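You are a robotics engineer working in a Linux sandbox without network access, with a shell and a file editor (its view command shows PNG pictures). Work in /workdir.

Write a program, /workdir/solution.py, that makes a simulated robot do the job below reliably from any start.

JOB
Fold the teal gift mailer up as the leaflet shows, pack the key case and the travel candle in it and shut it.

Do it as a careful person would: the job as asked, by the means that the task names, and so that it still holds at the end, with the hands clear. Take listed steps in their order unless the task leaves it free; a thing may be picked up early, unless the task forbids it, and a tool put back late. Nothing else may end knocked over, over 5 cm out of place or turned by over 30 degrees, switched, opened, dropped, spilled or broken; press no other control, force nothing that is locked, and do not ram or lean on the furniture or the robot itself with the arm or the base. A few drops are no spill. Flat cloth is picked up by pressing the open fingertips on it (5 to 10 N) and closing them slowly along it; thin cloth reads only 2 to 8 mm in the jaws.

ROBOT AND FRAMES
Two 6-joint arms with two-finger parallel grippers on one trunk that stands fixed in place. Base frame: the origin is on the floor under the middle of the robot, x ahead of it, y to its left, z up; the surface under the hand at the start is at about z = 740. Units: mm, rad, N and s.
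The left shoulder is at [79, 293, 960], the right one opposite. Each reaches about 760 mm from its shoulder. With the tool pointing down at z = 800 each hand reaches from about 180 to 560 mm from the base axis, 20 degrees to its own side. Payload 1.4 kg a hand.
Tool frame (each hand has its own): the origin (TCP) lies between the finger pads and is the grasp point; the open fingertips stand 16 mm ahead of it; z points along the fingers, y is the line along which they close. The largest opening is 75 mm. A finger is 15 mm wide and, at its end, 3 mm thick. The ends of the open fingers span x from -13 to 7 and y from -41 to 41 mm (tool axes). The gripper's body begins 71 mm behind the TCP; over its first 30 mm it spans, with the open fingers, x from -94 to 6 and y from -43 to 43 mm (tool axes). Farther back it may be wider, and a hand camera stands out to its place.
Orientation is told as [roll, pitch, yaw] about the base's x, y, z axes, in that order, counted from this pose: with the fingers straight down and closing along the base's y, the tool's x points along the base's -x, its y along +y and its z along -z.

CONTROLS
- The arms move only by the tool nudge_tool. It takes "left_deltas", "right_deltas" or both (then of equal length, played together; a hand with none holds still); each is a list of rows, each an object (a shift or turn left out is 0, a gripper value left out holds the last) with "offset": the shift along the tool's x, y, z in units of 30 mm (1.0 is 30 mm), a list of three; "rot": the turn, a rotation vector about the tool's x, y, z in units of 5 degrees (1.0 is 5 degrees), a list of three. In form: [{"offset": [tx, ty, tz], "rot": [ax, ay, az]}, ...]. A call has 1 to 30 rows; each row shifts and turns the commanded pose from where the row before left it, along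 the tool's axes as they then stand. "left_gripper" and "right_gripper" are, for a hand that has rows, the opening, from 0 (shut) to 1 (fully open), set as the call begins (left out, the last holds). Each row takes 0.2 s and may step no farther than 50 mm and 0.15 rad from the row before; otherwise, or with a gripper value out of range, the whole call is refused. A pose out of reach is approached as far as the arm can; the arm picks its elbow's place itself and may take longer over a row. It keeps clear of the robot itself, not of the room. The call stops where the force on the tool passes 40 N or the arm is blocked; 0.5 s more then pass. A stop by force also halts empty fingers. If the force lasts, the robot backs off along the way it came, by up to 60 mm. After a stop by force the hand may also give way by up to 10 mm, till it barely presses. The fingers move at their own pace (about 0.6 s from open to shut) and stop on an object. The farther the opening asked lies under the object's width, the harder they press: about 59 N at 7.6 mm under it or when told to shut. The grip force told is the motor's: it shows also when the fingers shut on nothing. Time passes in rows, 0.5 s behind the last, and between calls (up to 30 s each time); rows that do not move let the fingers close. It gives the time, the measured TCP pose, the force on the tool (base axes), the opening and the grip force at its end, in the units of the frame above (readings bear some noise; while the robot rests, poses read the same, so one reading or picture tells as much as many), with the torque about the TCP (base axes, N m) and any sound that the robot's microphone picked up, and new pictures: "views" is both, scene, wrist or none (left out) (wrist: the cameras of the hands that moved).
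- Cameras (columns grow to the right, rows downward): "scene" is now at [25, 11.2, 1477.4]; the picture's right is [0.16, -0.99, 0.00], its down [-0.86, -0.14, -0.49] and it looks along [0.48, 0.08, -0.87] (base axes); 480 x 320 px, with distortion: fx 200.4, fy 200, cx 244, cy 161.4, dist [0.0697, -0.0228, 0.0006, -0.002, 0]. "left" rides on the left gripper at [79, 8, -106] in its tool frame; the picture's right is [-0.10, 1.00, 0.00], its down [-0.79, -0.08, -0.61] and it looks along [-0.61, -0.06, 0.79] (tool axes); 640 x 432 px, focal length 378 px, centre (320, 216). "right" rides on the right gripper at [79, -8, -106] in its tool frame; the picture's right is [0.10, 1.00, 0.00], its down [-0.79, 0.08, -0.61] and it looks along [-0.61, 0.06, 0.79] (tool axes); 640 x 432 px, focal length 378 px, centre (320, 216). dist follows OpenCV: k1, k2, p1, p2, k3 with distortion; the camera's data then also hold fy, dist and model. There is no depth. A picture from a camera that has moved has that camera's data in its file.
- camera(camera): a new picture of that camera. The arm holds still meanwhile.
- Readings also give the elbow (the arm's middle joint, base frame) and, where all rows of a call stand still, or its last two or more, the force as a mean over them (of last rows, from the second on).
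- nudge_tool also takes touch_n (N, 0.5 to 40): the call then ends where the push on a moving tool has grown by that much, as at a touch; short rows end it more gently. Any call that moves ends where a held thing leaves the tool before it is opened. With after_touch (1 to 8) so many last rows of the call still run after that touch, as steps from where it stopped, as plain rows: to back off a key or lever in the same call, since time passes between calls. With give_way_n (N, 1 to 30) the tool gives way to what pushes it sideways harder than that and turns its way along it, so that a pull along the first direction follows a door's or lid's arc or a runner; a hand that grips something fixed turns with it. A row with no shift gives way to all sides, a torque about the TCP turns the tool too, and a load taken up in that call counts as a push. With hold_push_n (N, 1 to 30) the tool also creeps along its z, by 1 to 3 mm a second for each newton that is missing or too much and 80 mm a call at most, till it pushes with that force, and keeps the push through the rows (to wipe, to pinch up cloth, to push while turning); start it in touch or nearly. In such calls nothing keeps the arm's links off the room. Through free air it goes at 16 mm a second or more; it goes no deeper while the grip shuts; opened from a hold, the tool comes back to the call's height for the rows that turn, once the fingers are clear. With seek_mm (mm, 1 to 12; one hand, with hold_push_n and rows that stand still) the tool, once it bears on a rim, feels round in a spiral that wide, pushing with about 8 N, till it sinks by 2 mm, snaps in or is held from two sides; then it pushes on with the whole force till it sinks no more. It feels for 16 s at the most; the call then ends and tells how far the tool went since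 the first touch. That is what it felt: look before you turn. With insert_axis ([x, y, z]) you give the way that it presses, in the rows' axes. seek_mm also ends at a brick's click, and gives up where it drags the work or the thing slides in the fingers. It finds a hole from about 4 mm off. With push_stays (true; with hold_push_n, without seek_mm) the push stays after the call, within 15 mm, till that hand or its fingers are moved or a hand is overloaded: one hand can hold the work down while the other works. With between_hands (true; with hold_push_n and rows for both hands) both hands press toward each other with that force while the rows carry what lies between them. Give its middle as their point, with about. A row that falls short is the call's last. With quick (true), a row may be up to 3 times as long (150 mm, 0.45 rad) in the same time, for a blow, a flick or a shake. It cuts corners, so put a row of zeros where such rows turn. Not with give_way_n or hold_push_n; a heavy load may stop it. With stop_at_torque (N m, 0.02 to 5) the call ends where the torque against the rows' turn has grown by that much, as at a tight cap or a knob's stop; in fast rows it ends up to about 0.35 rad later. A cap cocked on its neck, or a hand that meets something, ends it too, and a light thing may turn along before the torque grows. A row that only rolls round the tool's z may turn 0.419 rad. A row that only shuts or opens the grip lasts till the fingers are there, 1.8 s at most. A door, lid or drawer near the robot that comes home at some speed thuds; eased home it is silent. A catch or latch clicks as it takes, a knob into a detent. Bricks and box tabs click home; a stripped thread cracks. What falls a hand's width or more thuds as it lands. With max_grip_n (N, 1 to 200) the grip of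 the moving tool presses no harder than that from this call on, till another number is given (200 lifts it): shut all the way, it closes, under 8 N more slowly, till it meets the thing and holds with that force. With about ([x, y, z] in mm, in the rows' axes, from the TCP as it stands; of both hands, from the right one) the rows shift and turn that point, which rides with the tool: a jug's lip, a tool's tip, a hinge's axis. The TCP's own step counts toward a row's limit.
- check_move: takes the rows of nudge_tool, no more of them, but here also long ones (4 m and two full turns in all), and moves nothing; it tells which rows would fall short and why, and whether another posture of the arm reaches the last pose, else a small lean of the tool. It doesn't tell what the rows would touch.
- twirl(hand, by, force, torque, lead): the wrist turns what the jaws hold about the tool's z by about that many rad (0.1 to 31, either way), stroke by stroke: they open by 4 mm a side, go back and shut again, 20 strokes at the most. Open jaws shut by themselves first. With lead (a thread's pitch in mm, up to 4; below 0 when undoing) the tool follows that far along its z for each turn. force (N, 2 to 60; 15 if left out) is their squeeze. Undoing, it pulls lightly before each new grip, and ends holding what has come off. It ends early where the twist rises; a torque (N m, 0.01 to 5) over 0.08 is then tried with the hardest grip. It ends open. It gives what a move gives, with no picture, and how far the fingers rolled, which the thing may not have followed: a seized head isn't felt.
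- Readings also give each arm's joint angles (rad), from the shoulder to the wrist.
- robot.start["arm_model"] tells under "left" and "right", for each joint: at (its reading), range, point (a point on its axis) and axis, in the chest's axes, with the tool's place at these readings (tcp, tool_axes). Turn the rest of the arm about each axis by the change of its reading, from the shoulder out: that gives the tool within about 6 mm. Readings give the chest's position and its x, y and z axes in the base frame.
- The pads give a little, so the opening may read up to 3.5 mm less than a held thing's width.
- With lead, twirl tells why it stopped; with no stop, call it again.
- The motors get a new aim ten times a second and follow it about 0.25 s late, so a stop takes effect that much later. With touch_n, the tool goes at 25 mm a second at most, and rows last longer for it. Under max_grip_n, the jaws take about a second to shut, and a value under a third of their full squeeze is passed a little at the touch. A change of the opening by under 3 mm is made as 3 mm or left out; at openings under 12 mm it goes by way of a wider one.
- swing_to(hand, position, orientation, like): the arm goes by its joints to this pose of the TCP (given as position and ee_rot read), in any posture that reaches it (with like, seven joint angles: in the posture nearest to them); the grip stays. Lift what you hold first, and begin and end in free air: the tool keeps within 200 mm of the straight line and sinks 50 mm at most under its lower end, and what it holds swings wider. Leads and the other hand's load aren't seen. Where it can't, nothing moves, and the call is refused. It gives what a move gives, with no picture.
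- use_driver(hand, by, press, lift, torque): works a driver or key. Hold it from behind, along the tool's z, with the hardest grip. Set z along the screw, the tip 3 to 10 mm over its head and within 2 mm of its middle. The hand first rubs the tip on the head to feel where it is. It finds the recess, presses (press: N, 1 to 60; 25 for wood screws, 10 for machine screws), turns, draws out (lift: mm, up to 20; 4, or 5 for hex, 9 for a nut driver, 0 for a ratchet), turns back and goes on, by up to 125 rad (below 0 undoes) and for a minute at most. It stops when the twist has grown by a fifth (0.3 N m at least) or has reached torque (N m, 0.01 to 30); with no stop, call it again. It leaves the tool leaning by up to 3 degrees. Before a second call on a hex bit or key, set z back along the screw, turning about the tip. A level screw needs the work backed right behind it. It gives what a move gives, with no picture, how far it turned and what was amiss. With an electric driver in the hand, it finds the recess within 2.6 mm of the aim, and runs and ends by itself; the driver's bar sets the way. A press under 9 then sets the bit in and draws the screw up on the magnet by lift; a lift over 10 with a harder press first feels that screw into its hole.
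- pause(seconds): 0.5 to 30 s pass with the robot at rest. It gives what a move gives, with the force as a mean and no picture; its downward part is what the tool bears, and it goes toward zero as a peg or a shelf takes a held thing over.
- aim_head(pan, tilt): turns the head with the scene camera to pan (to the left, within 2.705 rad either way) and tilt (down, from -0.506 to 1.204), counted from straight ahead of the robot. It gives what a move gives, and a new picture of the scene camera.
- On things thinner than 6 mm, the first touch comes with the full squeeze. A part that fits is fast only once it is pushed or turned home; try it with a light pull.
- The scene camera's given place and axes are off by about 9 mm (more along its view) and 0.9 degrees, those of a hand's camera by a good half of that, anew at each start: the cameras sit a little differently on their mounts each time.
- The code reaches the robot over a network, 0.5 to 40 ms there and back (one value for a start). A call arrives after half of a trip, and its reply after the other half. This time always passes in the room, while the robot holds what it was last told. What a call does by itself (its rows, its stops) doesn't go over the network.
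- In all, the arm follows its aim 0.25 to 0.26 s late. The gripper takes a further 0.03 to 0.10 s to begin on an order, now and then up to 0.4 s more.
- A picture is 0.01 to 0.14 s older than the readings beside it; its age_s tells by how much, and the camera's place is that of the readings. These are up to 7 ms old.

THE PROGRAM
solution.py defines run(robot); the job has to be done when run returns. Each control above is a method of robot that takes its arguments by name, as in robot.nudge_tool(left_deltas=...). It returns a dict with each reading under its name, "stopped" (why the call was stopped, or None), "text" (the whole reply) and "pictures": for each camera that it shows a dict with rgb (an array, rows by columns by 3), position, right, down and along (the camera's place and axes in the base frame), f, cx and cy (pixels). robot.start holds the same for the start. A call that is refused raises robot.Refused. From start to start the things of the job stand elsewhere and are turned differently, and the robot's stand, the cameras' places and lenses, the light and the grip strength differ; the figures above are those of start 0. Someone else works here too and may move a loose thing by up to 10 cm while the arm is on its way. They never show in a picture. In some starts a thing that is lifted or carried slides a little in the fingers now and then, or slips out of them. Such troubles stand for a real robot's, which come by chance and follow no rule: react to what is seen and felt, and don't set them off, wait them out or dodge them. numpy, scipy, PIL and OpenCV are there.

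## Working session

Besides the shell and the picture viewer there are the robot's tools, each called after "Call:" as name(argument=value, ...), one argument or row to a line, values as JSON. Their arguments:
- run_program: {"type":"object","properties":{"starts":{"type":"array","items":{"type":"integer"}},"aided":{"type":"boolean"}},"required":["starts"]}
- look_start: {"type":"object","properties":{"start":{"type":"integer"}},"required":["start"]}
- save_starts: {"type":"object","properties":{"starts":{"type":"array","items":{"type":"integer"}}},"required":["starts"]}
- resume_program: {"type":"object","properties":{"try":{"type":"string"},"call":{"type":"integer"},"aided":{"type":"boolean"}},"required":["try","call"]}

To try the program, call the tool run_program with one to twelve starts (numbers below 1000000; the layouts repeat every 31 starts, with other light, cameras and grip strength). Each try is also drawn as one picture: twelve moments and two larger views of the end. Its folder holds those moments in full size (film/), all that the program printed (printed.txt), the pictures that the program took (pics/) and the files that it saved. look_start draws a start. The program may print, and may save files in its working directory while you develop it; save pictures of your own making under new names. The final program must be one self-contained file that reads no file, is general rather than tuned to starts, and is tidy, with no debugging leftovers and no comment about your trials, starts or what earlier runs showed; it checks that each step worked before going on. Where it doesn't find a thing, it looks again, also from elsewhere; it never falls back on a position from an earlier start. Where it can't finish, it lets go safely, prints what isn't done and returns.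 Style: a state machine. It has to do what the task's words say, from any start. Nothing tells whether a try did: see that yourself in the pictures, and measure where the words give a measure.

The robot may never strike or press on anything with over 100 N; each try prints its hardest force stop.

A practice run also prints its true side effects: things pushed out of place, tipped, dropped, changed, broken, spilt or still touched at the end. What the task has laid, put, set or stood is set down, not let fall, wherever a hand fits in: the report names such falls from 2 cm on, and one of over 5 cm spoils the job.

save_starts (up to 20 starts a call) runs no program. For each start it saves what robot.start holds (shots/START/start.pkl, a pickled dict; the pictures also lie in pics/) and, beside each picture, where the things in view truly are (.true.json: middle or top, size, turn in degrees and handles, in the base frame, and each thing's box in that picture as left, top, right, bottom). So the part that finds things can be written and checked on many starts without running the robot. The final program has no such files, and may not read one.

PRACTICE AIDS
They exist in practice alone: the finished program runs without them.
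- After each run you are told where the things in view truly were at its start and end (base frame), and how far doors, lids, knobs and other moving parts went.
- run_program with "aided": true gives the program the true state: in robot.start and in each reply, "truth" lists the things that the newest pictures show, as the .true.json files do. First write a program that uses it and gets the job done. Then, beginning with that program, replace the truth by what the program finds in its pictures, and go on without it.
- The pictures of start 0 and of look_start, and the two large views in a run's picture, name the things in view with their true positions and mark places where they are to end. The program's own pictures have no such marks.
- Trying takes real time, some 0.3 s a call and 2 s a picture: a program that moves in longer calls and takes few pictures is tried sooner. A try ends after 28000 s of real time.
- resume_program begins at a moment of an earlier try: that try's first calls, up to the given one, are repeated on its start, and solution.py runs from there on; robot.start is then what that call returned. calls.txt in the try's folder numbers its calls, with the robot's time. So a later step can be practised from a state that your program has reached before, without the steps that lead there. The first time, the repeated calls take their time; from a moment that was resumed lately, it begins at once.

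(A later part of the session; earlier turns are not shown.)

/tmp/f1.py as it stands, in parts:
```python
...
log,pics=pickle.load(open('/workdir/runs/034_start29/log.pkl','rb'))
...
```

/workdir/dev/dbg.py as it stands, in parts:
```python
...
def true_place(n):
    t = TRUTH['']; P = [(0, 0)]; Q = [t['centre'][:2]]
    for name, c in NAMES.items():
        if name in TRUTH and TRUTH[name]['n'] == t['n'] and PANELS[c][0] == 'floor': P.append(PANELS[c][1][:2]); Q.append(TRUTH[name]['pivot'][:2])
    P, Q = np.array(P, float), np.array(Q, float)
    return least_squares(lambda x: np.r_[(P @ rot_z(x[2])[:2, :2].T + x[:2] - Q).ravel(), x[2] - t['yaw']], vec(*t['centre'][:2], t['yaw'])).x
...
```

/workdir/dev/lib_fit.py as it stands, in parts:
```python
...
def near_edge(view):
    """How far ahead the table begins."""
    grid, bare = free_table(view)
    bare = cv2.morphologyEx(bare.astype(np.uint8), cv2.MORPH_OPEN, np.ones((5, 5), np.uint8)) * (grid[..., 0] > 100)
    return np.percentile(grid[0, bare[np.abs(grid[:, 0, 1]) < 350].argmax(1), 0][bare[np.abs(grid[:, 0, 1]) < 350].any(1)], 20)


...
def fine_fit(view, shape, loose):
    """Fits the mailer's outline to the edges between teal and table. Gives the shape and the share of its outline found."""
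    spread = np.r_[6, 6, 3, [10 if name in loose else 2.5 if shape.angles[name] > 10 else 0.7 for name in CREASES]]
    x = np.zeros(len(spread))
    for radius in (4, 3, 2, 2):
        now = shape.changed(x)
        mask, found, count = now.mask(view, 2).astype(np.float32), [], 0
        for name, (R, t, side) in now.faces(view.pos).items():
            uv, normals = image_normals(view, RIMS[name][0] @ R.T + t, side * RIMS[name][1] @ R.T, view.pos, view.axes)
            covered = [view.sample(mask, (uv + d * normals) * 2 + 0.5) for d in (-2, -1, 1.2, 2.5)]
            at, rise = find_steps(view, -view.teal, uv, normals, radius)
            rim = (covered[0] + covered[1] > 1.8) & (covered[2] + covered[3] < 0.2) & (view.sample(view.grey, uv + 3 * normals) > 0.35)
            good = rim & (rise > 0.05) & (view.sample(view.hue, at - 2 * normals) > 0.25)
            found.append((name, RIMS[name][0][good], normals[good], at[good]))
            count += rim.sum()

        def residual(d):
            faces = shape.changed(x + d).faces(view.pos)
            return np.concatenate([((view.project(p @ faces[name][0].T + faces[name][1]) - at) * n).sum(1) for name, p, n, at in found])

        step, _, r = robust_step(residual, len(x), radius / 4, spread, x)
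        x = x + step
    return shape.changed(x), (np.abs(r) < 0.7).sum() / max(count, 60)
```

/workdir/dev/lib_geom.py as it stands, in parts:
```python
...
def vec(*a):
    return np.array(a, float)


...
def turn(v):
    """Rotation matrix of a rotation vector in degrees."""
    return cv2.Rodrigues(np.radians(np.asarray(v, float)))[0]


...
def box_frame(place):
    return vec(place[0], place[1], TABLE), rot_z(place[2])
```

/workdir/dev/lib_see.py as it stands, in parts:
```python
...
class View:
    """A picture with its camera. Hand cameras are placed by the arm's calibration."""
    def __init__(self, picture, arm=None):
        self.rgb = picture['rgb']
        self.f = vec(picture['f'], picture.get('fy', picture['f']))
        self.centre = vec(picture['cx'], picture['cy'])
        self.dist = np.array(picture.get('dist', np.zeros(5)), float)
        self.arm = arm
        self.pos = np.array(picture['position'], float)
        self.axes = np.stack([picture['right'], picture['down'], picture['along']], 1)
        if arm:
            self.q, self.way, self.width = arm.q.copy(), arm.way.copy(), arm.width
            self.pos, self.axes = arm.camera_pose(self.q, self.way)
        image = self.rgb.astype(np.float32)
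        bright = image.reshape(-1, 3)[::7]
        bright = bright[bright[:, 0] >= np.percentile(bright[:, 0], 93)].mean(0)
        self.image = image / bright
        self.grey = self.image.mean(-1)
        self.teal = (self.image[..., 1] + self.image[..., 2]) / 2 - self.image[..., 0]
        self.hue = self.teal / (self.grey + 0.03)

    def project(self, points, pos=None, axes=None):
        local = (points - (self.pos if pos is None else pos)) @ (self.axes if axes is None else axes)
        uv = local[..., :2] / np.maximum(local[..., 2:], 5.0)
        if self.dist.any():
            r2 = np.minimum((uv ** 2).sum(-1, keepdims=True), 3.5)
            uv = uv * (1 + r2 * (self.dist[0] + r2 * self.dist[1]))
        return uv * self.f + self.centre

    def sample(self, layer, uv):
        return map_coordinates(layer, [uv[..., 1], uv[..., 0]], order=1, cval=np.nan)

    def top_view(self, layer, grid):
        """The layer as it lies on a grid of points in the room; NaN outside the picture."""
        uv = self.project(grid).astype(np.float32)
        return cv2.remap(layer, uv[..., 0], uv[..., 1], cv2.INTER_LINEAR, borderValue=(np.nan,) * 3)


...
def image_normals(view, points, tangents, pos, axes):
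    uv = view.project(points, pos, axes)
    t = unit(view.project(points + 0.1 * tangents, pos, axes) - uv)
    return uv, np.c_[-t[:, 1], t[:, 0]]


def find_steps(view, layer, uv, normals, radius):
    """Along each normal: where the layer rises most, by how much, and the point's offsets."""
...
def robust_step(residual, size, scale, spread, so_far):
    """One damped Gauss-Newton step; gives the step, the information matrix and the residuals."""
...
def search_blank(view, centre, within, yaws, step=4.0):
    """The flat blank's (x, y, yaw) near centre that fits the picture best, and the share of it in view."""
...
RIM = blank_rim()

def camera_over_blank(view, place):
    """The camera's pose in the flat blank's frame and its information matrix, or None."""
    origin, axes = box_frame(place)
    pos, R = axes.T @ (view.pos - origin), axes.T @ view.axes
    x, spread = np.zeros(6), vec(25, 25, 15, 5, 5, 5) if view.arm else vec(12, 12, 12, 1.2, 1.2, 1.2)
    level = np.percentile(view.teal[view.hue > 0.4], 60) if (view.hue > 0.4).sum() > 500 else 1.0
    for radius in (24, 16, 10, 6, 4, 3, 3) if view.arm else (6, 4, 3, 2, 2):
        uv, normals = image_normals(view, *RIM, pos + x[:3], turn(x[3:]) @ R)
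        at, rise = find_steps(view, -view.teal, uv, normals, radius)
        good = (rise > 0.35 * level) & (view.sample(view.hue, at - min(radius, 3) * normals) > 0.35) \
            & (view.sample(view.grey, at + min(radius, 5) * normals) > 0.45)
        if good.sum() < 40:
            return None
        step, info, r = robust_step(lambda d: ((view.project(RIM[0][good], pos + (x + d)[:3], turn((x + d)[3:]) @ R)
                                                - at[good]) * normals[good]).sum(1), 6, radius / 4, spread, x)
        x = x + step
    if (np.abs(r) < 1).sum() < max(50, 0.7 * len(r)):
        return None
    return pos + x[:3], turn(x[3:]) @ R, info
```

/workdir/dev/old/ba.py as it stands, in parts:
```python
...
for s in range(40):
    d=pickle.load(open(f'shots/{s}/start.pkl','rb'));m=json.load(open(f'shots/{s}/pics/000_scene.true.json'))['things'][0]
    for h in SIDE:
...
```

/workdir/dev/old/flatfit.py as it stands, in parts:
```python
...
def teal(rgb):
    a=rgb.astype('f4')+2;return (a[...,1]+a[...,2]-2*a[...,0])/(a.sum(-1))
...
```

```bash
cd /workdir; cat dev/dbg.py dev/dry.py dev/x.py dev/mk.sh dev/show.py dev/zoom.py dev/lay.py; cat /tmp/f1.py; ls runs | tail -5; nproc; free -g
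```

```text
# ---------------------------------------------------------------- development only
import pickle, os, copy
np.set_printoptions(precision=1, suppress=True, linewidth=170)
LOG = []; PICS = []; TRUTH = {}
NAMES = {'front wall': 'front', 'back wall': 'back', 'lid': 'lid', 'tuck flap': 'tuck'}
for _w, _s in (('left', -1), ('right', 1)):
    NAMES.update({f'{_w} {a}': (b, _s) for a, b in (('outer wall', 'outer'), ('wall top', 'top'), ('inner wall', 'inner'), ('front ear', 'front ear'), ('back ear', 'back ear'), ('lid wing', 'wing'))})
def short(c): return c[:2] if isinstance(c, str) else ''.join(w[0] for w in c[0].split()) + 'LR'[c[1] > 0]
DUMMY = {h + k: v for h in SIDE for k, v in (('_position', (330, 300 * SIDE[h], 900)), ('_ee_rot', (0, 0, 0)), ('_width', 0), ('_contact_force', (0, 0, 0)))}
class Spy:
    def __init__(s, robot):
        s.r = robot; s.start = dict(DUMMY, **robot.start); s.Refused = robot.Refused; s.n = 0; s.body = s.job = None; s.time = 0; s.eat(robot.start)
    def eat(s, r):
        s.time = r.get('time', s.time)
        for t in r.get('truth') or []: TRUTH[t['name'].replace('teal gift mailer', '').strip()] = dict(t, n=s.n)
        for l in r.get('text', '').split('\n'):
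            if s.n and ('sound' in l or 'heard' in l or 'click' in l or 'thud' in l): print('   SOUND', s.n + OFFSET[0], l[:150])
    def __getattr__(s, name):
        def call(**kw):
            r = getattr(s.r, name)(**kw); s.n += 1; s.eat(r)
            e = dict(n=s.n + OFFSET[0], name=name, reply={k: v for k, v in r.items() if k != 'pictures'})
            if s.body: e['arms'] = {a.name: dict(sent=a.sent, goal=a.goal, way=a.way.copy(), lead=a.lead.copy(), err=a.err.copy(), mount=a.mount, q=a.q, width=a.width) for a in s.body.arms}
            if s.job: e['job'] = copy.deepcopy({k: v for k, v in s.job.__dict__.items() if k not in ('body', 'left', 'right', 'arms', 'play', 'spy') and not callable(v)})
            e['kw'] = kw; LOG.append(e)
            for c, p in (r.get('pictures') or {}).items(): PICS.append(dict(p, cam=c, log=len(LOG) - 1, n=s.n))
            return r
        return call
def true_angles(since=-1): return {c: TRUTH[n]['now'] for n, c in NAMES.items() if n in TRUTH and TRUTH[n]['n'] > since}
def true_place(n):
    t = TRUTH['']; P = [(0, 0)]; Q = [t['centre'][:2]]
    for name, c in NAMES.items():
        if name in TRUTH and TRUTH[name]['n'] == t['n'] and PANELS[c][0] == 'floor': P.append(PANELS[c][1][:2]); Q.append(TRUTH[name]['pivot'][:2])
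    P, Q = np.array(P, float), np.array(Q, float)
    return least_squares(lambda x: np.r_[(P @ rot_z(x[2])[:2, :2].T + x[:2] - Q).ravel(), x[2] - t['yaw']], vec(*t['centre'][:2], t['yaw'])).x
def dump(): pickle.dump((LOG, PICS), open('log.pkl', 'wb'))
OFFSET = [0]
class Dev(Job):
    quiet = False; only = ()
    def __init__(s, robot):
        s.spy = Spy(robot); Job.__init__(s, s.spy); s.spy.body = s.body; s.spy.job = s; s.bias = np.zeros(3)
    def trace(s, label, *more):
        if s.quiet: return
        a = true_angles(s.spy.n - 1); t = TRUTH.get('', {})
        print(f'{s.spy.n + OFFSET[0]} {s.spy.time:.0f}s', label, *more, ' '.join(f'{short(c)}={v:.0f}' for c, v in a.items() if abs(v) > 1.6 and (not s.only or short(c) in s.only)), '|', *((true_place(0), t['tilt'] or '') if t.get('n') == s.spy.n else ()))
    def locate(s, *a, **k):
        s.body.look(); s.place = true_place(0) + s.bias; s.angles.update(true_angles(s.spy.n - 1))
    def checkpoint(s, name): print('CHECKPOINT', name, 'call', s.spy.n + OFFSET[0])
    def restore(s, run, call):
        log = pickle.load(open(f'/workdir/runs/{run}/log.pkl', 'rb'))[0]; e = [e for e in log if e['n'] == call][0]; OFFSET[0] = call
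        s.__dict__.update(e.get('job', {}))
        for a in s.arms:
            a.__dict__.update(e['arms'][a.name]); a.q_goal = a.joints_for(a.goal)
            if 'now the measured' in str([x for x in log if x['n'] == call][0]['reply'].get('stopped')): print('RESTORED AT A STOP')
            a.update([x for x in log if x['n'] <= call and 'left_position' in x['reply']][-1]['reply'])
    def quick_cal(s):
        body = s.body
        body.play(*(a.path().to(Site(a).goal(330, 440, 140)) for a in body.arms))
        guess, _ = search_blank(body.look(), (430, -30), 260, np.arange(-180, 180, 5)); place = guess
        for a in body.arms: a.mount = fit_mount(a.name, [body.look(a)])
        S = []
        for a in body.arms:
            for k, (dx, dy, z, yaw, lean, roll) in enumerate([(-20, 70, 130, 50, 5, 0), (20, 20, 70, 20, 15, 20), (0, 30, 60, 90, 0, -10), (-10, -20, 90, 70, 25, 10), (-50, 60, 50, 0, 0, -10), (0, 30, 80, 100, 15, 15)]):
                body.play(a.path().to(Site(a, place).goal(dx - 20, dy, z, -yaw, lean, roll)))
                v = body.look(a)
                pl = search_blank(v, place, 40, place[2] + np.arange(-12, 13, 2))[0] if k == 0 else place
                r = camera_over_blank(v, pl)
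                if r: S.append((v, r)); place, res = calibrate(S, place, guess)
                else: print('no fit', a.name, k)
            body.play(a.path().to(Site(a).goal(330, 300, 140)))
        body.look(); s.place = place; s.bias = place - true_place(0); s.bias[2] = wrap(s.bias[2]); print('place', place, 'bias', s.bias, 'res', res.std(0))
def run(robot):
    job = Dev(robot)
    try: experiment(job)
    except Failure as e: print('FAIL', e)
    finally: dump()
# offline dry run: perfect arms, prints reach margins and clearances for each play()
import sys,pickle
src=''.join(open('/workdir/dev/'+f).read() for f in ('lib_geom.py','lib_see.py','lib_fit.py','lib_arm.py','lib_job.py') if __import__('os').path.exists('/workdir/dev/'+f))
exec(src)
from scipy.spatial import ConvexHull
np.set_printoptions(precision=1,suppress=True,linewidth=170)
def short(c): return c[:2] if isinstance(c, str) else ''.join(w[0] for w in c[0].split()) + 'LR'[c[1] > 0]
PTS={}
for n,(pa,at,ax,ol) in PANELS.items():
    g=np.stack(np.meshgrid(np.arange(ol[:,0].min(),ol[:,0].max(),6),np.arange(ol[:,1].min(),ol[:,1].max(),6)),-1).reshape(-1,2)
    g=[p for p in g if cv2.pointPolygonTest(ol.astype('f4'),tuple(map(float,p)),False)>0]
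    for a,b in zip(ol,np.roll(ol,-1,0)): g+=list(np.linspace(a,b,int(np.linalg.norm(b-a)/2.5)+2))
    PTS[n]=np.c_[np.array(g),np.full(len(g),1.3)]
HC={}
def hulls(w):
    w=round(w)
    if w not in HC:
        H=hand_hulls(w);pts=[]
        for h in H:
            c=ConvexHull(h)
            for s in c.simplices:
                for a,b in((0,1),(1,2),(0,2)):pts+=list(np.linspace(h[s[a]],h[s[b]],6))
        HC[w]=[ConvexHull(h).equations for h in H],np.unique(np.round(pts),axis=0)
    return HC[w]
PART=['tip','fing','tip','fing','rail','body','wrist','cam']
def gap(goal,w,pts):
    l=(pts-goal[0])@goal[1];d=[(l@e[:,:3].T+e[:,3]).max(1).min() for e in hulls(w)[0]];k=int(np.argmin(d));return d[k],PART[k]
def world_pts(place,angles):
    o,A=box_frame(place);return {n:(PTS[n]@R.T+t)@A.T+o for n,(R,t) in panel_frames(angles).items()}
class Fake:
    def __init__(s):
        s.start=pickle.load(open('/workdir/shots/3/start.pkl','rb'))
class Dry(Job):
    verbose=True
    def __init__(s,place,**angles):
        Job.__init__(s,Fake());s.place=vec(*place);s.play=s.body.play=s.fake_play;s.body.settle=lambda*a,**k:None;s.t=0;s.body.pause=s.fake_pause;s.body.look=lambda*a:None
        for a in s.arms:a.goal=Site(a).goal(330,300,140);a.q=a.joints_for(a.goal)
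    def fake_pause(s,t):s.t+=t
    def trace(s,label,*m):
        if s.verbose:print('--',label,round(s.t))
    def locate(s,*a,**k):pass
    def fake_play(s,*paths,**o):
        n=max(1,*(len(p.goals) for p in paths));s.t+=0.2*n+0.5*np.ceil(n/30);W=world_pts(s.place,s.angles);out=[]
        for p in paths:
            p.wait(n-len(p.goals))
            if p.grip is not None:p.arm.width=max(p.grip,0)
        G={a:[a.goal]*n for a in s.arms};G.update({p.arm:p.goals for p in paths})
        for p in paths:
            a=p.arm;Q=np.array([a.joints_for(g) for g in p.goals]);m=np.minimum(Q-JOINT_LOW,JOINT_HIGH-Q);k,j=np.unravel_index(m.argmin(),m.shape)
            t=f'{a.name[0].upper()}'
            if m.min()<0.15:t+=f' JOINT{j+1} {m.min():.2f}@{k}'
            C=[arm_chain(a.name,q+a.jacobian(q)@g[2]/JOINT_STIFFNESS)[-1] for q,g in zip(Q,p.goals)]
            for nm,at,top in (('WRISTX',(-44,0,-166.3),975),('CAMX',(79,0,-106),900)):
                wx=min([999]+[x[0] for x in (c[0]+c[1]@at for c in C) if x[2]<top])
                if wx<220:t+=f' {nm} {wx:.0f}'
            low=min(((hulls(a.width)[1][hulls(a.width)[1][:,2]<-20]@g[1].T+g[0])[:,2].min()-TABLE) for g in p.goals)
            if low<22:t+=f' low {low:.0f}'
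            for name,pts in W.items():
                if np.ptp(pts[:,2])<3 and pts[:,2].max()<TABLE+4:continue
                d=[gap(g,a.width,pts) for g in p.goals];k=int(np.argmin([x[0] for x in d]))
                if d[k][0]<9:t+=f' {short(name)}:{d[k][1]} {d[k][0]-1.3:.0f}@{k}'
            out.append(t)
        d=[min(gap(l,s.left.width,hulls(s.right.width)[1]@r[1].T+r[0])[0],gap(r,s.right.width,hulls(s.left.width)[1]@l[1].T+l[0])[0]) for l,r in zip(G[s.left],G[s.right])]
        wr=min(np.linalg.norm((l[0]-44*l[1][:,0]-166.3*l[1][:,2])-(r[0]-44*r[1][:,0]-166.3*r[1][:,2])) for l,r in zip(G[s.left],G[s.right]))
        if min(d)<70 or wr<170:out.append(f'HANDS {min(d):.0f}@{np.argmin(d)} wr {wr:.0f}')
        for p in paths:p.arm.goal=p.end;p.arm.q=p.arm.q_goal=p.arm.joints_for(p.end)
        if s.verbose:print(f'   n={n}',' | '.join(out))

SHOTS=[]
def draw(j,goals=None,label='',views=((0,15),(90,8),(0,89)),size=330,sc=0.72):
    """orthographic pictures (azimuth from the robot's side, elevation) of box and hands"""
    o,A=box_frame(j.place);polys=[]
    for n,(R,t) in panel_frames(j.angles).items():
        P=(np.c_[PANELS[n][3],np.full(len(PANELS[n][3]),1.3)]@R.T+t)@A.T+o;polys.append((P,(120,110,20),True))
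    for a,col in ((j.left,(60,60,220)),(j.right,(60,160,60))):
        g=(goals or {}).get(a,a.goal)
        for h in hand_hulls(a.width):polys.append((h@g[1].T+g[0],col,False))
    ims=[]
    for az,el in views:
        V=rot_z(az)@rot_y(el);im=np.full((size,size,3),255,'uint8');c=o+(0,0,90)
        for P,col,fill in polys:
            q=(P-c)@V;uv=np.round((np.c_[-q[:,1],-q[:,2]]*sc+size/2)*4).astype('i4')
            if not fill:uv=cv2.convexHull(uv)
            ov=im.copy();cv2.fillPoly(ov,[uv],col,shift=2);im=cv2.addWeighted(ov,0.13,im,0.87,0);cv2.polylines(im,[uv],True,col,1,cv2.LINE_AA,2)
        ims.append(im)
    im=np.vstack(ims);cv2.putText(im,label,(3,14),0,0.5,(0,0,0),1);SHOTS.append(im)
def save_shots():cv2.imwrite('/workdir/v/a.png',np.hstack(SHOTS))
def experiment(j):
    j.restore('061_start29', 232); j.only = ('li', 'tu', 'wL', 'wR', 'ba')
    j.locate()
    j.hold_wall(j.left); j.slide_box(j.left, (475, 90), 15); j.locate(); j.fold_tuck(j.right); j.play(j.stand_by(j.right))
    j.slide_box(j.left, (402, -20)); j.release_wall(j.left); j.play(j.stand_by(j.left))
    j.locate(); j.trace('moved')
    j.shut_lid(j.right)
    j.play(j.lift_off(j.right, 30)); j.trace('off')
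    j.play(j.stand_by(j.right)); j.body.pause(3); j.locate(); j.trace('end')
#!/bin/bash
# mk.sh exp.py : library + debug + experiment -> solution.py
cd /workdir; cat dev/lib_geom.py dev/lib_see.py $(ls dev/lib_fit.py 2>/dev/null) dev/lib_arm.py $(ls dev/lib_job.py 2>/dev/null) dev/dbg.py $1 > solution.py; python3 -m py_compile solution.py
import sys,glob,cv2,numpy as np,os
# usage: show.py RUN idx,idx.. [cols] [scale]   (indices into pics taken after the start; 'all')
run=sorted(glob.glob(f'runs/{sys.argv[1]}*'))[-1] if sys.argv[1]!='last' else sorted(glob.glob('runs/*'),key=lambda s:int(os.path.basename(s).split('_')[0]))[-1]
fs=sorted([f for f in glob.glob(run+'/pics/*.png') if not os.path.basename(f).startswith('000')],key=lambda f:(int(os.path.basename(f).split('_')[0]),f))
a=sys.argv[2]
idx=range(len(fs)) if a=='all' else (range(len(fs))[slice(*[int(x) if x else None for x in a.split(':')])] if ':' in a else [int(i) for i in a.split(',')])
cols=int(sys.argv[3]) if len(sys.argv)>3 else 2;sc=float(sys.argv[4]) if len(sys.argv)>4 else 1
W,H=int(640*sc),int(432*sc);ims=[]
for i in idx:
    im=cv2.imread(fs[i])
    if 'scene' in fs[i]: pass
    im=cv2.resize(im,(W,H),interpolation=cv2.INTER_AREA if sc<1 and 'scene' not in fs[i] else cv2.INTER_CUBIC)
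    im=(255*(im/255.)**0.75).astype('uint8')
    cv2.putText(im,f'{i}:'+os.path.basename(fs[i])[:-4],(3,14),0,0.5,(0,0,255),1);ims.append(im)
while len(ims)%cols:ims.append(np.zeros((H,W,3),'uint8'))
cv2.imwrite('v/a.png',np.vstack([np.hstack(ims[i:i+cols]) for i in range(0,len(ims),cols)]));print(run,len(fs))
import sys,glob,cv2,numpy as np,os
# zoom.py RUN idx,.. x0 y0 w h scale cols
run=sorted(glob.glob(f'runs/{sys.argv[1]}*'))[-1] if sys.argv[1]!='last' else sorted(glob.glob('runs/*'),key=lambda s:int(os.path.basename(s).split('_')[0]))[-1]
fs=sorted([f for f in glob.glob(run+'/pics/*.png') if not os.path.basename(f).startswith('000')],key=lambda f:(int(os.path.basename(f).split('_')[0]),f))
x,y,w,h,sc,cols=map(int,sys.argv[3:9]);ims=[]
for i in map(int,sys.argv[2].split(',')):
    im=cv2.resize(cv2.imread(fs[i])[y:y+h,x:x+w],None,fx=sc,fy=sc,interpolation=cv2.INTER_CUBIC);im=(255*(im/255.)**0.7).astype('uint8')
    cv2.putText(im,f'{i}',(3,14),0,0.5,(0,0,255),1);ims.append(im)
while len(ims)%cols:ims.append(ims[0]*0)
cv2.imwrite('v/a.png',np.vstack([np.hstack(ims[i:i+cols]) for i in range(0,len(ims),cols)]))
import json,glob,numpy as np,cv2
exec(open('dev/lib_geom.py').read())
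ims=[]
for s in range(31):
    T={}
    for f in glob.glob(f'shots/{s}/pics/*.true.json'):
        for t in json.load(open(f))['things']: T[t['name']]=t
    b=T['teal gift mailer'];im=np.full((200,280,3),255,'uint8')
    P=lambda p:np.int32(np.c_[140-np.array(p)[:,1]/5,190-np.array(p)[:,0]/5])
    A=rot_z(b['yaw'])[:2,:2]
    for n,(pa,at,ax,ol) in PANELS.items(): cv2.fillPoly(im,[P(ol@A.T+b['centre'][:2])],(140,140,0) if n!='floor' else (90,90,0))
    out=[s,b['centre'][:2],b['yaw']]
    for n,c in(('key case',(0,0,255)),('travel candle',(0,160,255))):
        if n in T:
            t=T[n];h=np.array(t['size'][:2])/2;cv2.fillPoly(im,[P((h*[[1,1],[1,-1],[-1,-1],[-1,1]])@rot_z(t['yaw'])[:2,:2].T+t['centre'][:2])],c);out.append(t['centre'][:2])
    cv2.circle(im,tuple(P([(390,0)])[0]),46,(128,128,128));cv2.line(im,(0,160),(280,160),(200,200,200));cv2.putText(im,str(s),(3,14),0,.5,0);im[-1]=0;im[:,-1]=0
    ims.append(im[30:,20:-20]);cv2.putText(ims[-1],str(s),(3,14),0,.5,0)
ims.append(ims[0]*0)
while len(ims)%6: ims.append(ims[0]*0)
cv2.imwrite('v/a.png',np.vstack([np.hstack(ims[i:i+6]) for i in range(0,len(ims),6)]))
import pickle,glob,time,sys
exec(''.join(open('/workdir/dev/'+f).read() for f in('lib_geom.py','lib_see.py','lib_fit.py')))
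exec(open('/workdir/dev/dbg.py').read().split('class Dev')[0])
def truth(e):
    TRUTH.clear()
    for t in e['reply']['truth']: TRUTH[t['name'].replace('teal gift mailer', '').strip()] = dict(t, n=1)
    return true_place(0),true_angles()
log,pics=pickle.load(open('/workdir/runs/034_start29/log.pkl','rb'))
p=[p for p in pics if p['cam']=='scene'][1];v=View(p);pl,an=truth(log[p['log']]);pos,R,_=camera_over_blank(v,search_blank(v,pl,40,pl[2]+np.arange(-6,7,2))[0]) 
pl0=search_blank(v,pl,40,pl[2]+np.arange(-6,7,2))[0]
o,A=box_frame(pl);head=(o+A@pos,A@R);print('head moved',head[0]-v.pos,turn_of(head[1]@v.axes.T))
rng=np.random.default_rng(0);ims=[];known=dict.fromkeys(CREASES,0.0)
for run in ('047','051','055','056','061','066'):
    log,pics=pickle.load(open(glob.glob(f'/workdir/runs/{run}_*/log.pkl')[0],'rb'))
    for p in pics:
        if p['cam']!='scene':continue
        v=View(p);v.pos,v.axes=head;e=log[p['log']];pl,an=truth(e);known={**known,**e['job']['angles'],**an}
        loose=[c for c in an if an[c]>10 and c[0] not in('top','inner')][-3:]
        t0=time.time();s=Shape(pl,known).changed(np.r_[rng.normal(0,[20,20,5]),[rng.normal(0,15) if c in loose else rng.normal(0,2)*(known[c]>10) for c in CREASES]])
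        s=coarse_fit(v,s,loose);c0=s.place-pl;s,q=fine_fit(v,s,loose)
        print(run,e['n'],'coarse',c0,'fine',s.place-pl,f'q={q:.2f}',' '.join(f'{short(c)}{"*"*(c in loose)}={an[c]:.0f}{s.angles[c]-an[c]:+.0f}' for c in an if abs(s.angles[c]-an[c])>2.5 or c in loose),f'{time.time()-t0:.1f}s')
        c=v.project(box_frame(pl)[0]+(30,0,40));im=cv2.resize(cv2.getRectSubPix(v.rgb,(140,110),tuple(c)),None,fx=2,fy=2,interpolation=cv2.INTER_CUBIC)[...,::-1].copy()
        m=cv2.getRectSubPix(s.mask(v,2)*255,(280,220),tuple(c*2+.5));cv2.drawContours(im,cv2.findContours((m>127).astype('u1'),cv2.RETR_LIST,1)[0],-1,(0,0,255),1);cv2.putText(im,f'{run} {e["n"]}',(3,14),0,.5,(0,0,255));ims.append(im)
ims=ims[:24]
while len(ims)%6:ims.append(ims[0]*0)
cv2.imwrite('/workdir/v/a.png',np.vstack([np.hstack(ims[i:i+6]) for i in range(0,len(ims),6)]))
062_start29
063_start29
064_start29
065_start29
066_start29
2
               total        used        free      shared  buff/cache   available
Mem:               3           0           3           0           0           3
Swap:              0           0           0
```

```bash
cd /workdir; python3 /tmp/f1.py
```

```text
head moved [-20.6  -9.9  19.7] [-0.7 -1.4 -0.1]
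047 32 coarse [-0.5  0.4  0.8] fine [ 0.  -0.   0.1] q=0.96  0.2s
047 45 coarse [-0.1  0.4 -0.4] fine [-0.3  0.1  0.1] q=0.84 fr*=83+1 0.3s
047 59 coarse [-2.3  5.9  0.9] fine [-3.2 -0.6  0.5] q=0.80 fr*=83+2 ba*=80+0 0.4s
047 65 coarse [1.9 0.3 0.3] fine [ 1.   0.5 -0.2] q=0.89 fr*=83-17 ba*=76+1 0.4s
051 68 coarse [1.8 0.7 0.2] fine [ 0.2 -0.9  0. ] q=0.88 fr*=83-19 ba*=76+1 0.4s
051 77 coarse [-0.4  0.2 -0.5] fine [ 0.6 -0.  -0.1] q=0.86 ba*=71+1 feL*=86+2 beL*=86+10 0.5s
051 84 coarse [ 1.9 -3.2 -0.1] fine [ 0.3  0.2 -0.1] q=0.84 beL*=86-20 feR*=85-2 beR*=80+3 0.5s
051 94 coarse [ 2.4 -0.3  0.4] fine [-0.2  0.  -0.1] q=0.95 beL=86+6 oR*=34-1 feR*=85+6 beR*=80+3 0.5s
051 100 coarse [ 1.  -1.2 -0.1] fine [-0.1 -0.9 -0.4] q=0.75 fr=83-3 feL=86+3 beL*=86+6 oR*=32+0 feR*=85-8 0.5s
051 118 coarse [-2.   0.3 -0.5] fine [ 0.9  0.1 -0.2] q=0.83 feL=86+3 beL*=86+9 oR*=89+4 feR*=89-11 0.5s
055 119 coarse [ 0.1 -2.2  0.6] fine [ 2.  -1.5 -0.1] q=0.84 oR*=90+5 feR*=89-8 beR*=89-8 0.5s
055 123 coarse [ 6.6 -0.3  4.4] fine [ 0.9 -0.7 -0.3] q=0.66 beL=86+6 oR*=90-2 feR*=89-12 beR*=89+1 0.5s
055 133 coarse [2.6 0.9 1.3] fine [ 1.6 -1.2  0.2] q=0.84 beL=86+4 oR*=90-1 tR=80-3 feR*=89-11 beR*=89-11 0.5s
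056 156 coarse [ 0.  -0.5 -0.1] fine [2.5 0.3 0.8] q=0.84 oL*=90-1 feL*=89-9 beL*=90-0 0.5s
056 160 coarse [11.8 -0.7  0.1] fine [ 2.9 -0.5 -0.1] q=0.84 oR*=90-1 feR*=89+1 beR*=89-11 0.5s
061 161 coarse [ 2.3 -0.4 -0.2] fine [ 2.9 -0.7 -0.2] q=0.87 feL*=89-12 beL*=89-13 oR*=90-1 0.5s
061 177 coarse [-0.8 -0.5 -0.7] fine [ 2.7 -0.6 -0.1] q=0.84 feL*=89+5 beL*=89-13 oR*=90-1 tR=80+3 0.5s
061 193 coarse [ 0.  -1.9  0.6] fine [ 2.7 -0.6 -0.1] q=0.86 feL*=89-12 beL*=89-12 oR*=90-1 0.5s
061 197 coarse [-6.7 -0.4 -1.2] fine [ 2.3 -2.  -0.7] q=0.82 fr=89-3 ba*=90+1 feL*=89+13 oR*=90+9 tR=81-3 iR=100+4 0.5s
061 209 coarse [-2.   0.9 -0.7] fine [ 2.6 -0.5 -0.2] q=0.83 beL*=89+3 wL*=87+4 oR*=90-1 0.5s
061 213 coarse [-0.8  0.4 -0.7] fine [2.2 0.6 0.3] q=0.83 feL*=90+24 beL*=90-16 wL*=87+6 0.5s
061 232 coarse [ 2.9 -1.2  0.5] fine [ 2.7 -0.7  0.1] q=0.78 tu=43+3 tL=81-6 wL*=87+3 oR*=90-1 tR=80+3 wR*=88+3 0.5s
066 233 coarse [ 2.3 -3.   1. ] fine [ 2.7 -1.2 -0. ] q=0.78 fr=90+4 tu=43+4 wL*=87+2 oR*=90-0 wR*=88+4 0.5s
066 238 coarse [ 3.2  7.7 -6.3] fine [3.4 2.9 0.3] q=0.84 fr=90+3 ba=89+3 tu=43+4 feL*=90-2 wL*=87+8 oR*=90-4 tR=80+3 0.5s
066 254 coarse [-2.8 -0.6  3.2] fine [ 1.9 -0.6  0.2] q=0.77 tu=54-3 tL=81-4 wL*=87+5 oR*=90-1 wR*=87+3 0.5s
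066 274 coarse [1.  4.1 2.3] fine [ 2.3 -0.1 -0.4] q=0.89 fr=89-5 ba=91+3 li=91+3 tu=88+4 wL*=89-20 oR*=90-1 wR*=89-5 0.5s
```

View /workdir/v/a.png

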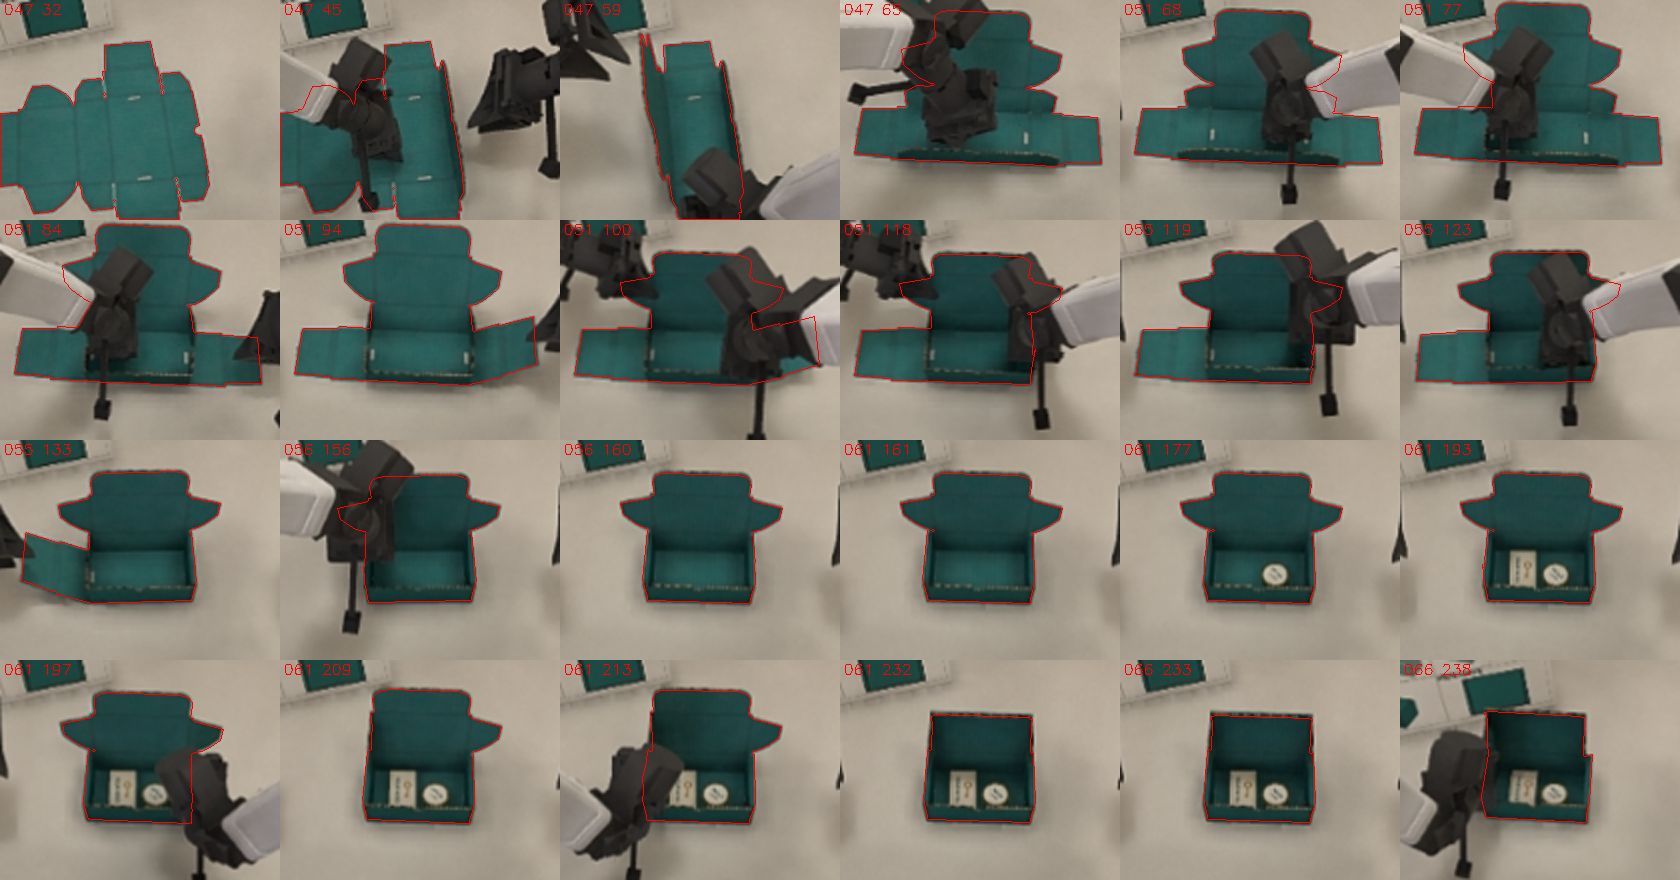

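```bash
cd /workdir; cat > /tmp/g1.py <<'E'
import pickle,glob,time,sys,json
exec(''.join(open('/workdir/dev/'+f).read() for f in('lib_geom.py','lib_see.py','lib_fit.py')))
exec(open('/workdir/dev/dbg.py').read().split('class Dev')[0])
np.set_printoptions(precision=2)
def cob(view, place,pb,layer):
    origin, axes = box_frame(place)
    pos, R = axes.T @ (view.pos - origin), axes.T @ view.axes
    x, spread = np.zeros(7), vec(12, 12, 12, 1.2, 1.2, 1.2,pb)
    L={'teal':-view.teal,'red':view.image[...,0],'lin':view.image[...,0]**2.2}[layer]
    level = np.percentile(view.teal[view.hue > 0.4], 60)
    for radius in (6,4, 3, 2, 2):
        uv, normals = image_normals(view, *RIM, pos + x[:3], turn(x[3:6]) @ R)
        at, rise = find_steps(view, L, uv, normals, radius)
        good = (rise > 0.35 * level) & (view.sample(view.hue, at - min(radius, 3) * normals) > 0.35) & (view.sample(view.grey, at + min(radius, 5) * normals) > 0.45)
        if good.sum() < 40: return None
        step, info, r = robust_step(lambda d: ((view.project(RIM[0][good], pos + (x + d)[:3], turn((x + d)[3:6]) @ R)- at[good]) * normals[good]).sum(1)+(x+d)[6], 7, radius / 4, spread, x)
        x = x + step
    return (axes@x[:3])@view.axes, axes@x[3:6], x[6], good.sum(), r.std()
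out={}
for s in range(40):
    st=pickle.load(open(f'shots/{s}/start.pkl','rb'));v=View(st['pictures']['scene'])
    TRUTH.clear()
    for t in json.load(open(glob.glob(f'shots/{s}/pics/*scene.true.json')[0]))['things']: TRUTH[t['name'].replace('teal gift mailer', '').strip()] = dict(t, n=1)
    if '' not in TRUTH: continue
    pl=true_place(0)
    pl0=search_blank(v,pl,40,pl[2]+np.arange(-6,7,2))[0]
    for k in ((1e-3,'teal'),(1,'teal'),(1,'red'),(1,'lin')):
        r=cob(v,pl,*k)
        if r and r[3]>250: out.setdefault(k,[]).append(np.r_[r[0],r[1],r[2],r[4]])
for k,a in out.items():
    a=np.array(a);print(k,len(a),'mean',a.mean(0),'sd',a.std(0))
E
python3 /tmp/g1.py
```

```text
(0.001, 'teal') 40 mean [-0.53  3.37 -3.29 -0.11 -0.19 -0.   -0.    0.3 ] sd [ 5.73  5.21 10.85  0.49  0.57  0.41  0.    0.06]
(1, 'teal') 40 mean [ 0.14  1.34  5.07 -0.07 -0.04 -0.01 -0.4   0.26] sd [ 4.83  5.12 11.11  0.47  0.55  0.41  0.14  0.06]
(1, 'red') 40 mean [ 0.39 -1.53  2.71 -0.05  0.13  0.01  0.04  0.16] sd [ 4.72  4.62 10.7   0.49  0.52  0.42  0.08  0.02]
(1, 'lin') 40 mean [ 0.76 -1.26  3.01 -0.03  0.11  0.01  0.22  0.17] sd [ 4.59  4.72 10.68  0.49  0.53  0.42  0.05  0.02]
```

```bash
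cd /workdir; python3 - <<'E'
s=open('dev/lib_see.py').read()
s=s.replace("""        self.teal = (self.image[..., 1] + self.image[..., 2]) / 2 - self.image[..., 0]
        self.hue = self.teal / (self.grey + 0.03)
""","""        self.red = self.image[..., 0]
        self.hue = (self.image[..., 1:].mean(-1) - self.red) / (self.grey + 0.03)
""")
old=s[s.index("def camera_over_blank"):]
new='''def camera_over_blank(view, place):
    """The camera's pose in the flat blank's frame and its information matrix, or None."""
    origin, axes = box_frame(place)
    pos, R = axes.T @ (view.pos - origin), axes.T @ view.axes
    x, spread = np.zeros(6), vec(25, 25, 15, 5, 5, 5) if view.arm else vec(25, 25, 12, 0.6, 0.6, 3)
    for radius in (24, 16, 10, 6, 4, 3, 3) if view.arm else (6, 4, 3, 2, 2):
        uv, normals = image_normals(view, *RIM, pos + x[:3], turn(x[3:]) @ R)
        at, rise = find_steps(view, view.red, uv, normals, radius)
        good = (rise > 0.15) & (view.sample(view.hue, at - min(radius, 3) * normals) > 0.35) \\
            & (view.sample(view.grey, at + min(radius, 5) * normals) > 0.45)
        if good.sum() < 40:
            return None
        step, info, r = robust_step(lambda d: ((view.project(RIM[0][good], pos + (x + d)[:3], turn((x + d)[3:]) @ R)
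                                                - at[good]) * normals[good]).sum(1), 6, radius / 4, spread, x)
        x = x + step
    if (np.abs(r) < 1).sum() < max(50, 0.7 * len(r)):
        return None
    return pos + x[:3], turn(x[3:]) @ R, info
'''
s=s.replace(old,new);open('dev/lib_see.py','w').write(s)
s=open('dev/lib_fit.py').read()
s=s.replace("find_steps(view, -view.teal, uv, normals, radius)","find_steps(view, view.red, uv, normals, radius)").replace("(rise > 0.05)","(rise > 0.12)")
open('dev/lib_fit.py','w').write(s)
E
python3 /tmp/f1.py
cat > /tmp/g2.py <<'E'
import pickle,glob,time,sys,json
exec(''.join(open('/workdir/dev/'+f).read() for f in('lib_geom.py','lib_see.py','lib_fit.py','lib_arm.py')))
exec(open('/workdir/dev/dbg.py').read().split('class Dev')[0])
print(glob.glob('runs/*/log.pkl')[:60])
E
python3 /tmp/g2.py | tr ',' '\n' | cut -d/ -f2 | sort | tr '\n' ' '
```

```text
head moved [-8.3 -6.4 20.1] [-0.8 -0.7 -0.1]
047 32 coarse [ 2.5  0.4 -0.4] fine [-0. -0.  0.] q=1.00  0.2s
047 45 coarse [8.9 9.4 4.4] fine [-0.1 -0.   0.1] q=0.86 fr*=83-1 0.3s
047 59 coarse [-2.3  5.9 -0.3] fine [-0.3  0.6  0.1] q=0.84 fr*=83-2 ba*=80-1 0.4s
047 65 coarse [1.9 0.3 0.3] fine [ 0.2  0.2 -0.1] q=0.95 fr*=83+1 ba*=76-1 0.4s
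051 68 coarse [1.8 0.7 0.2] fine [-0.   0.5 -0.1] q=0.89 fr*=83+13 ba*=76-2 0.4s
051 77 coarse [ 2.6  0.2 -0.5] fine [ 0.3  0.2 -0. ] q=0.90 fr=81-3 ba*=71-1 feL*=86+2 beL*=86+10 0.5s
051 84 coarse [ 1.9 -3.2 -0.1] fine [ 0.4  0.3 -0.1] q=0.87 beL*=86+4 feR*=85-2 beR*=80-3 0.5s
051 94 coarse [ 2.4 -0.3  0.4] fine [0.2 0.1 0.3] q=0.98 beL=86-3 oR*=34-0 feR*=85+6 beR*=80-3 0.5s
051 100 coarse [ 1.  -1.2 -0.1] fine [ 0.3  0.9 -0. ] q=0.82 feL=86+3 beL*=86-2 oR*=32-1 feR*=85-8 0.5s
051 118 coarse [ 1.   0.3 -0.5] fine [ 0.4  0.7 -0. ] q=0.85 feL=86+3 beL*=86-3 oR*=89-4 feR*=89-16 0.5s
055 119 coarse [ 3.1 -2.2  0.6] fine [ 0.7 -0.1  0.3] q=0.96 fr=88-6 oR*=90-1 feR*=89-10 beR*=89-12 0.5s
055 123 coarse [ 9.6 -0.3  3.2] fine [0.5 0.2 0.1] q=0.83 fr=88-8 oR*=90-1 feR*=89-10 beR*=89+7 0.5s
055 133 coarse [ 8.6 -2.1  3.7] fine [ 0.2  0.  -0.1] q=0.95 oR*=90-1 feR*=89-10 beR*=89-11 0.6s
056 156 coarse [ 3.   2.5 -0.1] fine [ 0.2 -0.4  0.3] q=0.94 fr=89-8 oL*=90-2 feL*=89-12 beL*=90-0 tR=80+3 0.5s
056 160 coarse [14.8  2.3 -1.1] fine [-0.1  0.3 -0.2] q=0.97 oR*=90-2 feR*=89+2 beR*=89-11 0.5s
061 161 coarse [ 5.3 -0.4 -0.2] fine [-0.1  0.2 -0.1] q=0.97 tL=80+3 feL*=89-10 beL*=89-11 oR*=90-1 0.5s
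061 177 coarse [ 2.2 -0.5 -0.7] fine [-0.2  0.2 -0.1] q=0.97 feL*=89+7 beL*=89-11 oR*=90-2 tR=80+3 0.5s
061 193 coarse [ 0.   1.1 -0.6] fine [-0.5  0.3 -0.2] q=0.97 feL*=89-10 beL*=89-11 oR*=90-2 0.5s
061 197 coarse [-3.7 -0.4  1.2] fine [ 0.1  1.1 -0.5] q=0.96 fr=89-9 ba*=90-1 feL*=89+18 oR*=90+9 tR=81-3 iR=100+4 0.5s
061 209 coarse [-2.   0.9  0.5] fine [-0.1  0.3  0.3] q=0.95 fr=89-11 beL*=89+3 wL*=87-3 oR*=90-2 tR=80+3 0.5s
061 213 coarse [-0.8  3.4 -1.9] fine [0.4 0.  0.4] q=0.94 feL*=90+24 beL*=90-16 wL*=87-4 0.5s
061 232 coarse [ 2.9 -1.2  0.5] fine [ 0.2  0.  -0.1] q=0.86 fr=90-15 tL=81-5 wL*=87-3 oR*=90-1 tR=80+3 wR*=88-3 0.5s
066 233 coarse [ 2.3 -3.   1. ] fine [ 0.2 -1.5  0. ] q=0.82 tu=43+4 oL=90-3 tL=81+3 wL*=87-5 oR*=90+0 wR*=88-0 0.5s
066 238 coarse [ 9.2 10.7 -7.5] fine [ 0.4 -0.3  0.5] q=0.90 tu=43+4 feL*=90-2 wL*=87-5 oR*=90-1 tR=80+3 0.5s
066 254 coarse [-2.8 -0.6  3.2] fine [ 0.2 -1.5  0. ] q=0.92 fr=90-3 oL=90-3 tL=81-4 wL*=87-6 oR*=90+1 tR=80+3 wR*=87-0 0.5s
066 274 coarse [1.  4.1 2.3] fine [ 0.3  0.6 -0.2] q=0.98 fr=89-18 li=91+3 tu=88+4 feL=89-7 wL*=89-19 oR*=90-2 wR*=89-22 0.5s
005_start7 006_start11 007_start1 007_start11 007_start3 008_start11 009_start3 010_start3 011_start3 012_start3 013_start3 014_start3 015_start3 016_start3 017_start3 018_start3 019_start3 021_start3 022_start3 023_start3 024_start3 025_start3 026_start3 027_start3 028_start3 029_start3 030_start3 031_start3 033_start3 035_start29 036_start29 037_start29 038_start29 039_start29 040_start29 042_start29 043_start29 044_start29 045_start29 046_start29 047_start29 048_start29 049_start29 050_start29 051_start29 052_start29 053_start29 054_start29 055_start29 056_start29 057_start29 058_start29 059_start29 060_start29 061_start29 062_start29 063_start29 064_start29 065_start29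 066_start29 
```

```bash
cd /workdir
cat > /tmp/l2.py <<'E'
import pickle,glob,time,sys,json
exec(''.join(open('/workdir/dev/'+f).read() for f in('lib_geom.py','lib_see.py','lib_fit.py')))
ims=[];names=set()
for s in range(31):
    st=pickle.load(open(f'shots/{s}/start.pkl','rb'));v=View(st['pictures']['scene'])
    T={}
    for f in glob.glob(f'shots/{s}/pics/*.true.json'):
        for t in json.load(open(f))['things']: T[t['name']]=t
    names|=set(T)
    x,y=np.meshgrid(np.arange(850,100,-4.),np.arange(560,-560,-4.),indexing='ij');g=np.stack([x,y,0*x+740],-1)
    im=np.nan_to_num(v.top_view(v.image,g));im=(np.clip(im,0,1)**.8*255).astype('u1')[...,::-1].copy()
    P=lambda x,y:(int((560-y)/4),int((850-x)/4))
    e=near_edge(v);cv2.line(im,P(e,560),P(e,-560),(0,255,255));X=max(455,e+168)
    cv2.circle(im,P(X,-90),59,(0,0,255));cv2.circle(im,P(410,-110),59,(255,0,0));cv2.putText(im,f'{s} {e:.0f}',(3,14),0,.5,(0,0,255),2);ims.append(im)
print(names)
while len(ims)%6: ims.append(ims[0]*0)
cv2.imwrite('v/a.png',np.vstack([np.hstack(ims[i:i+6]) for i in range(0,len(ims),6)]))
E
python3 /tmp/l2.py
```

```text
{'teal gift mailer left wall top', 'teal gift mailer right wall top', 'teal gift mailer left lid wing', 'teal gift mailer right front ear', 'teal gift mailer right lid wing', 'teal gift mailer', 'teal gift mailer tuck flap', 'travel candle', 'teal gift mailer front wall', 'teal gift mailer right inner wall', 'teal gift mailer right back ear', 'teal gift mailer left front ear', 'teal gift mailer right outer wall', 'key case', 'teal gift mailer left inner wall', 'teal gift mailer lid', 'teal gift mailer back wall', 'teal gift mailer left outer wall', 'teal gift mailer inside', 'teal gift mailer left back ear'}
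```

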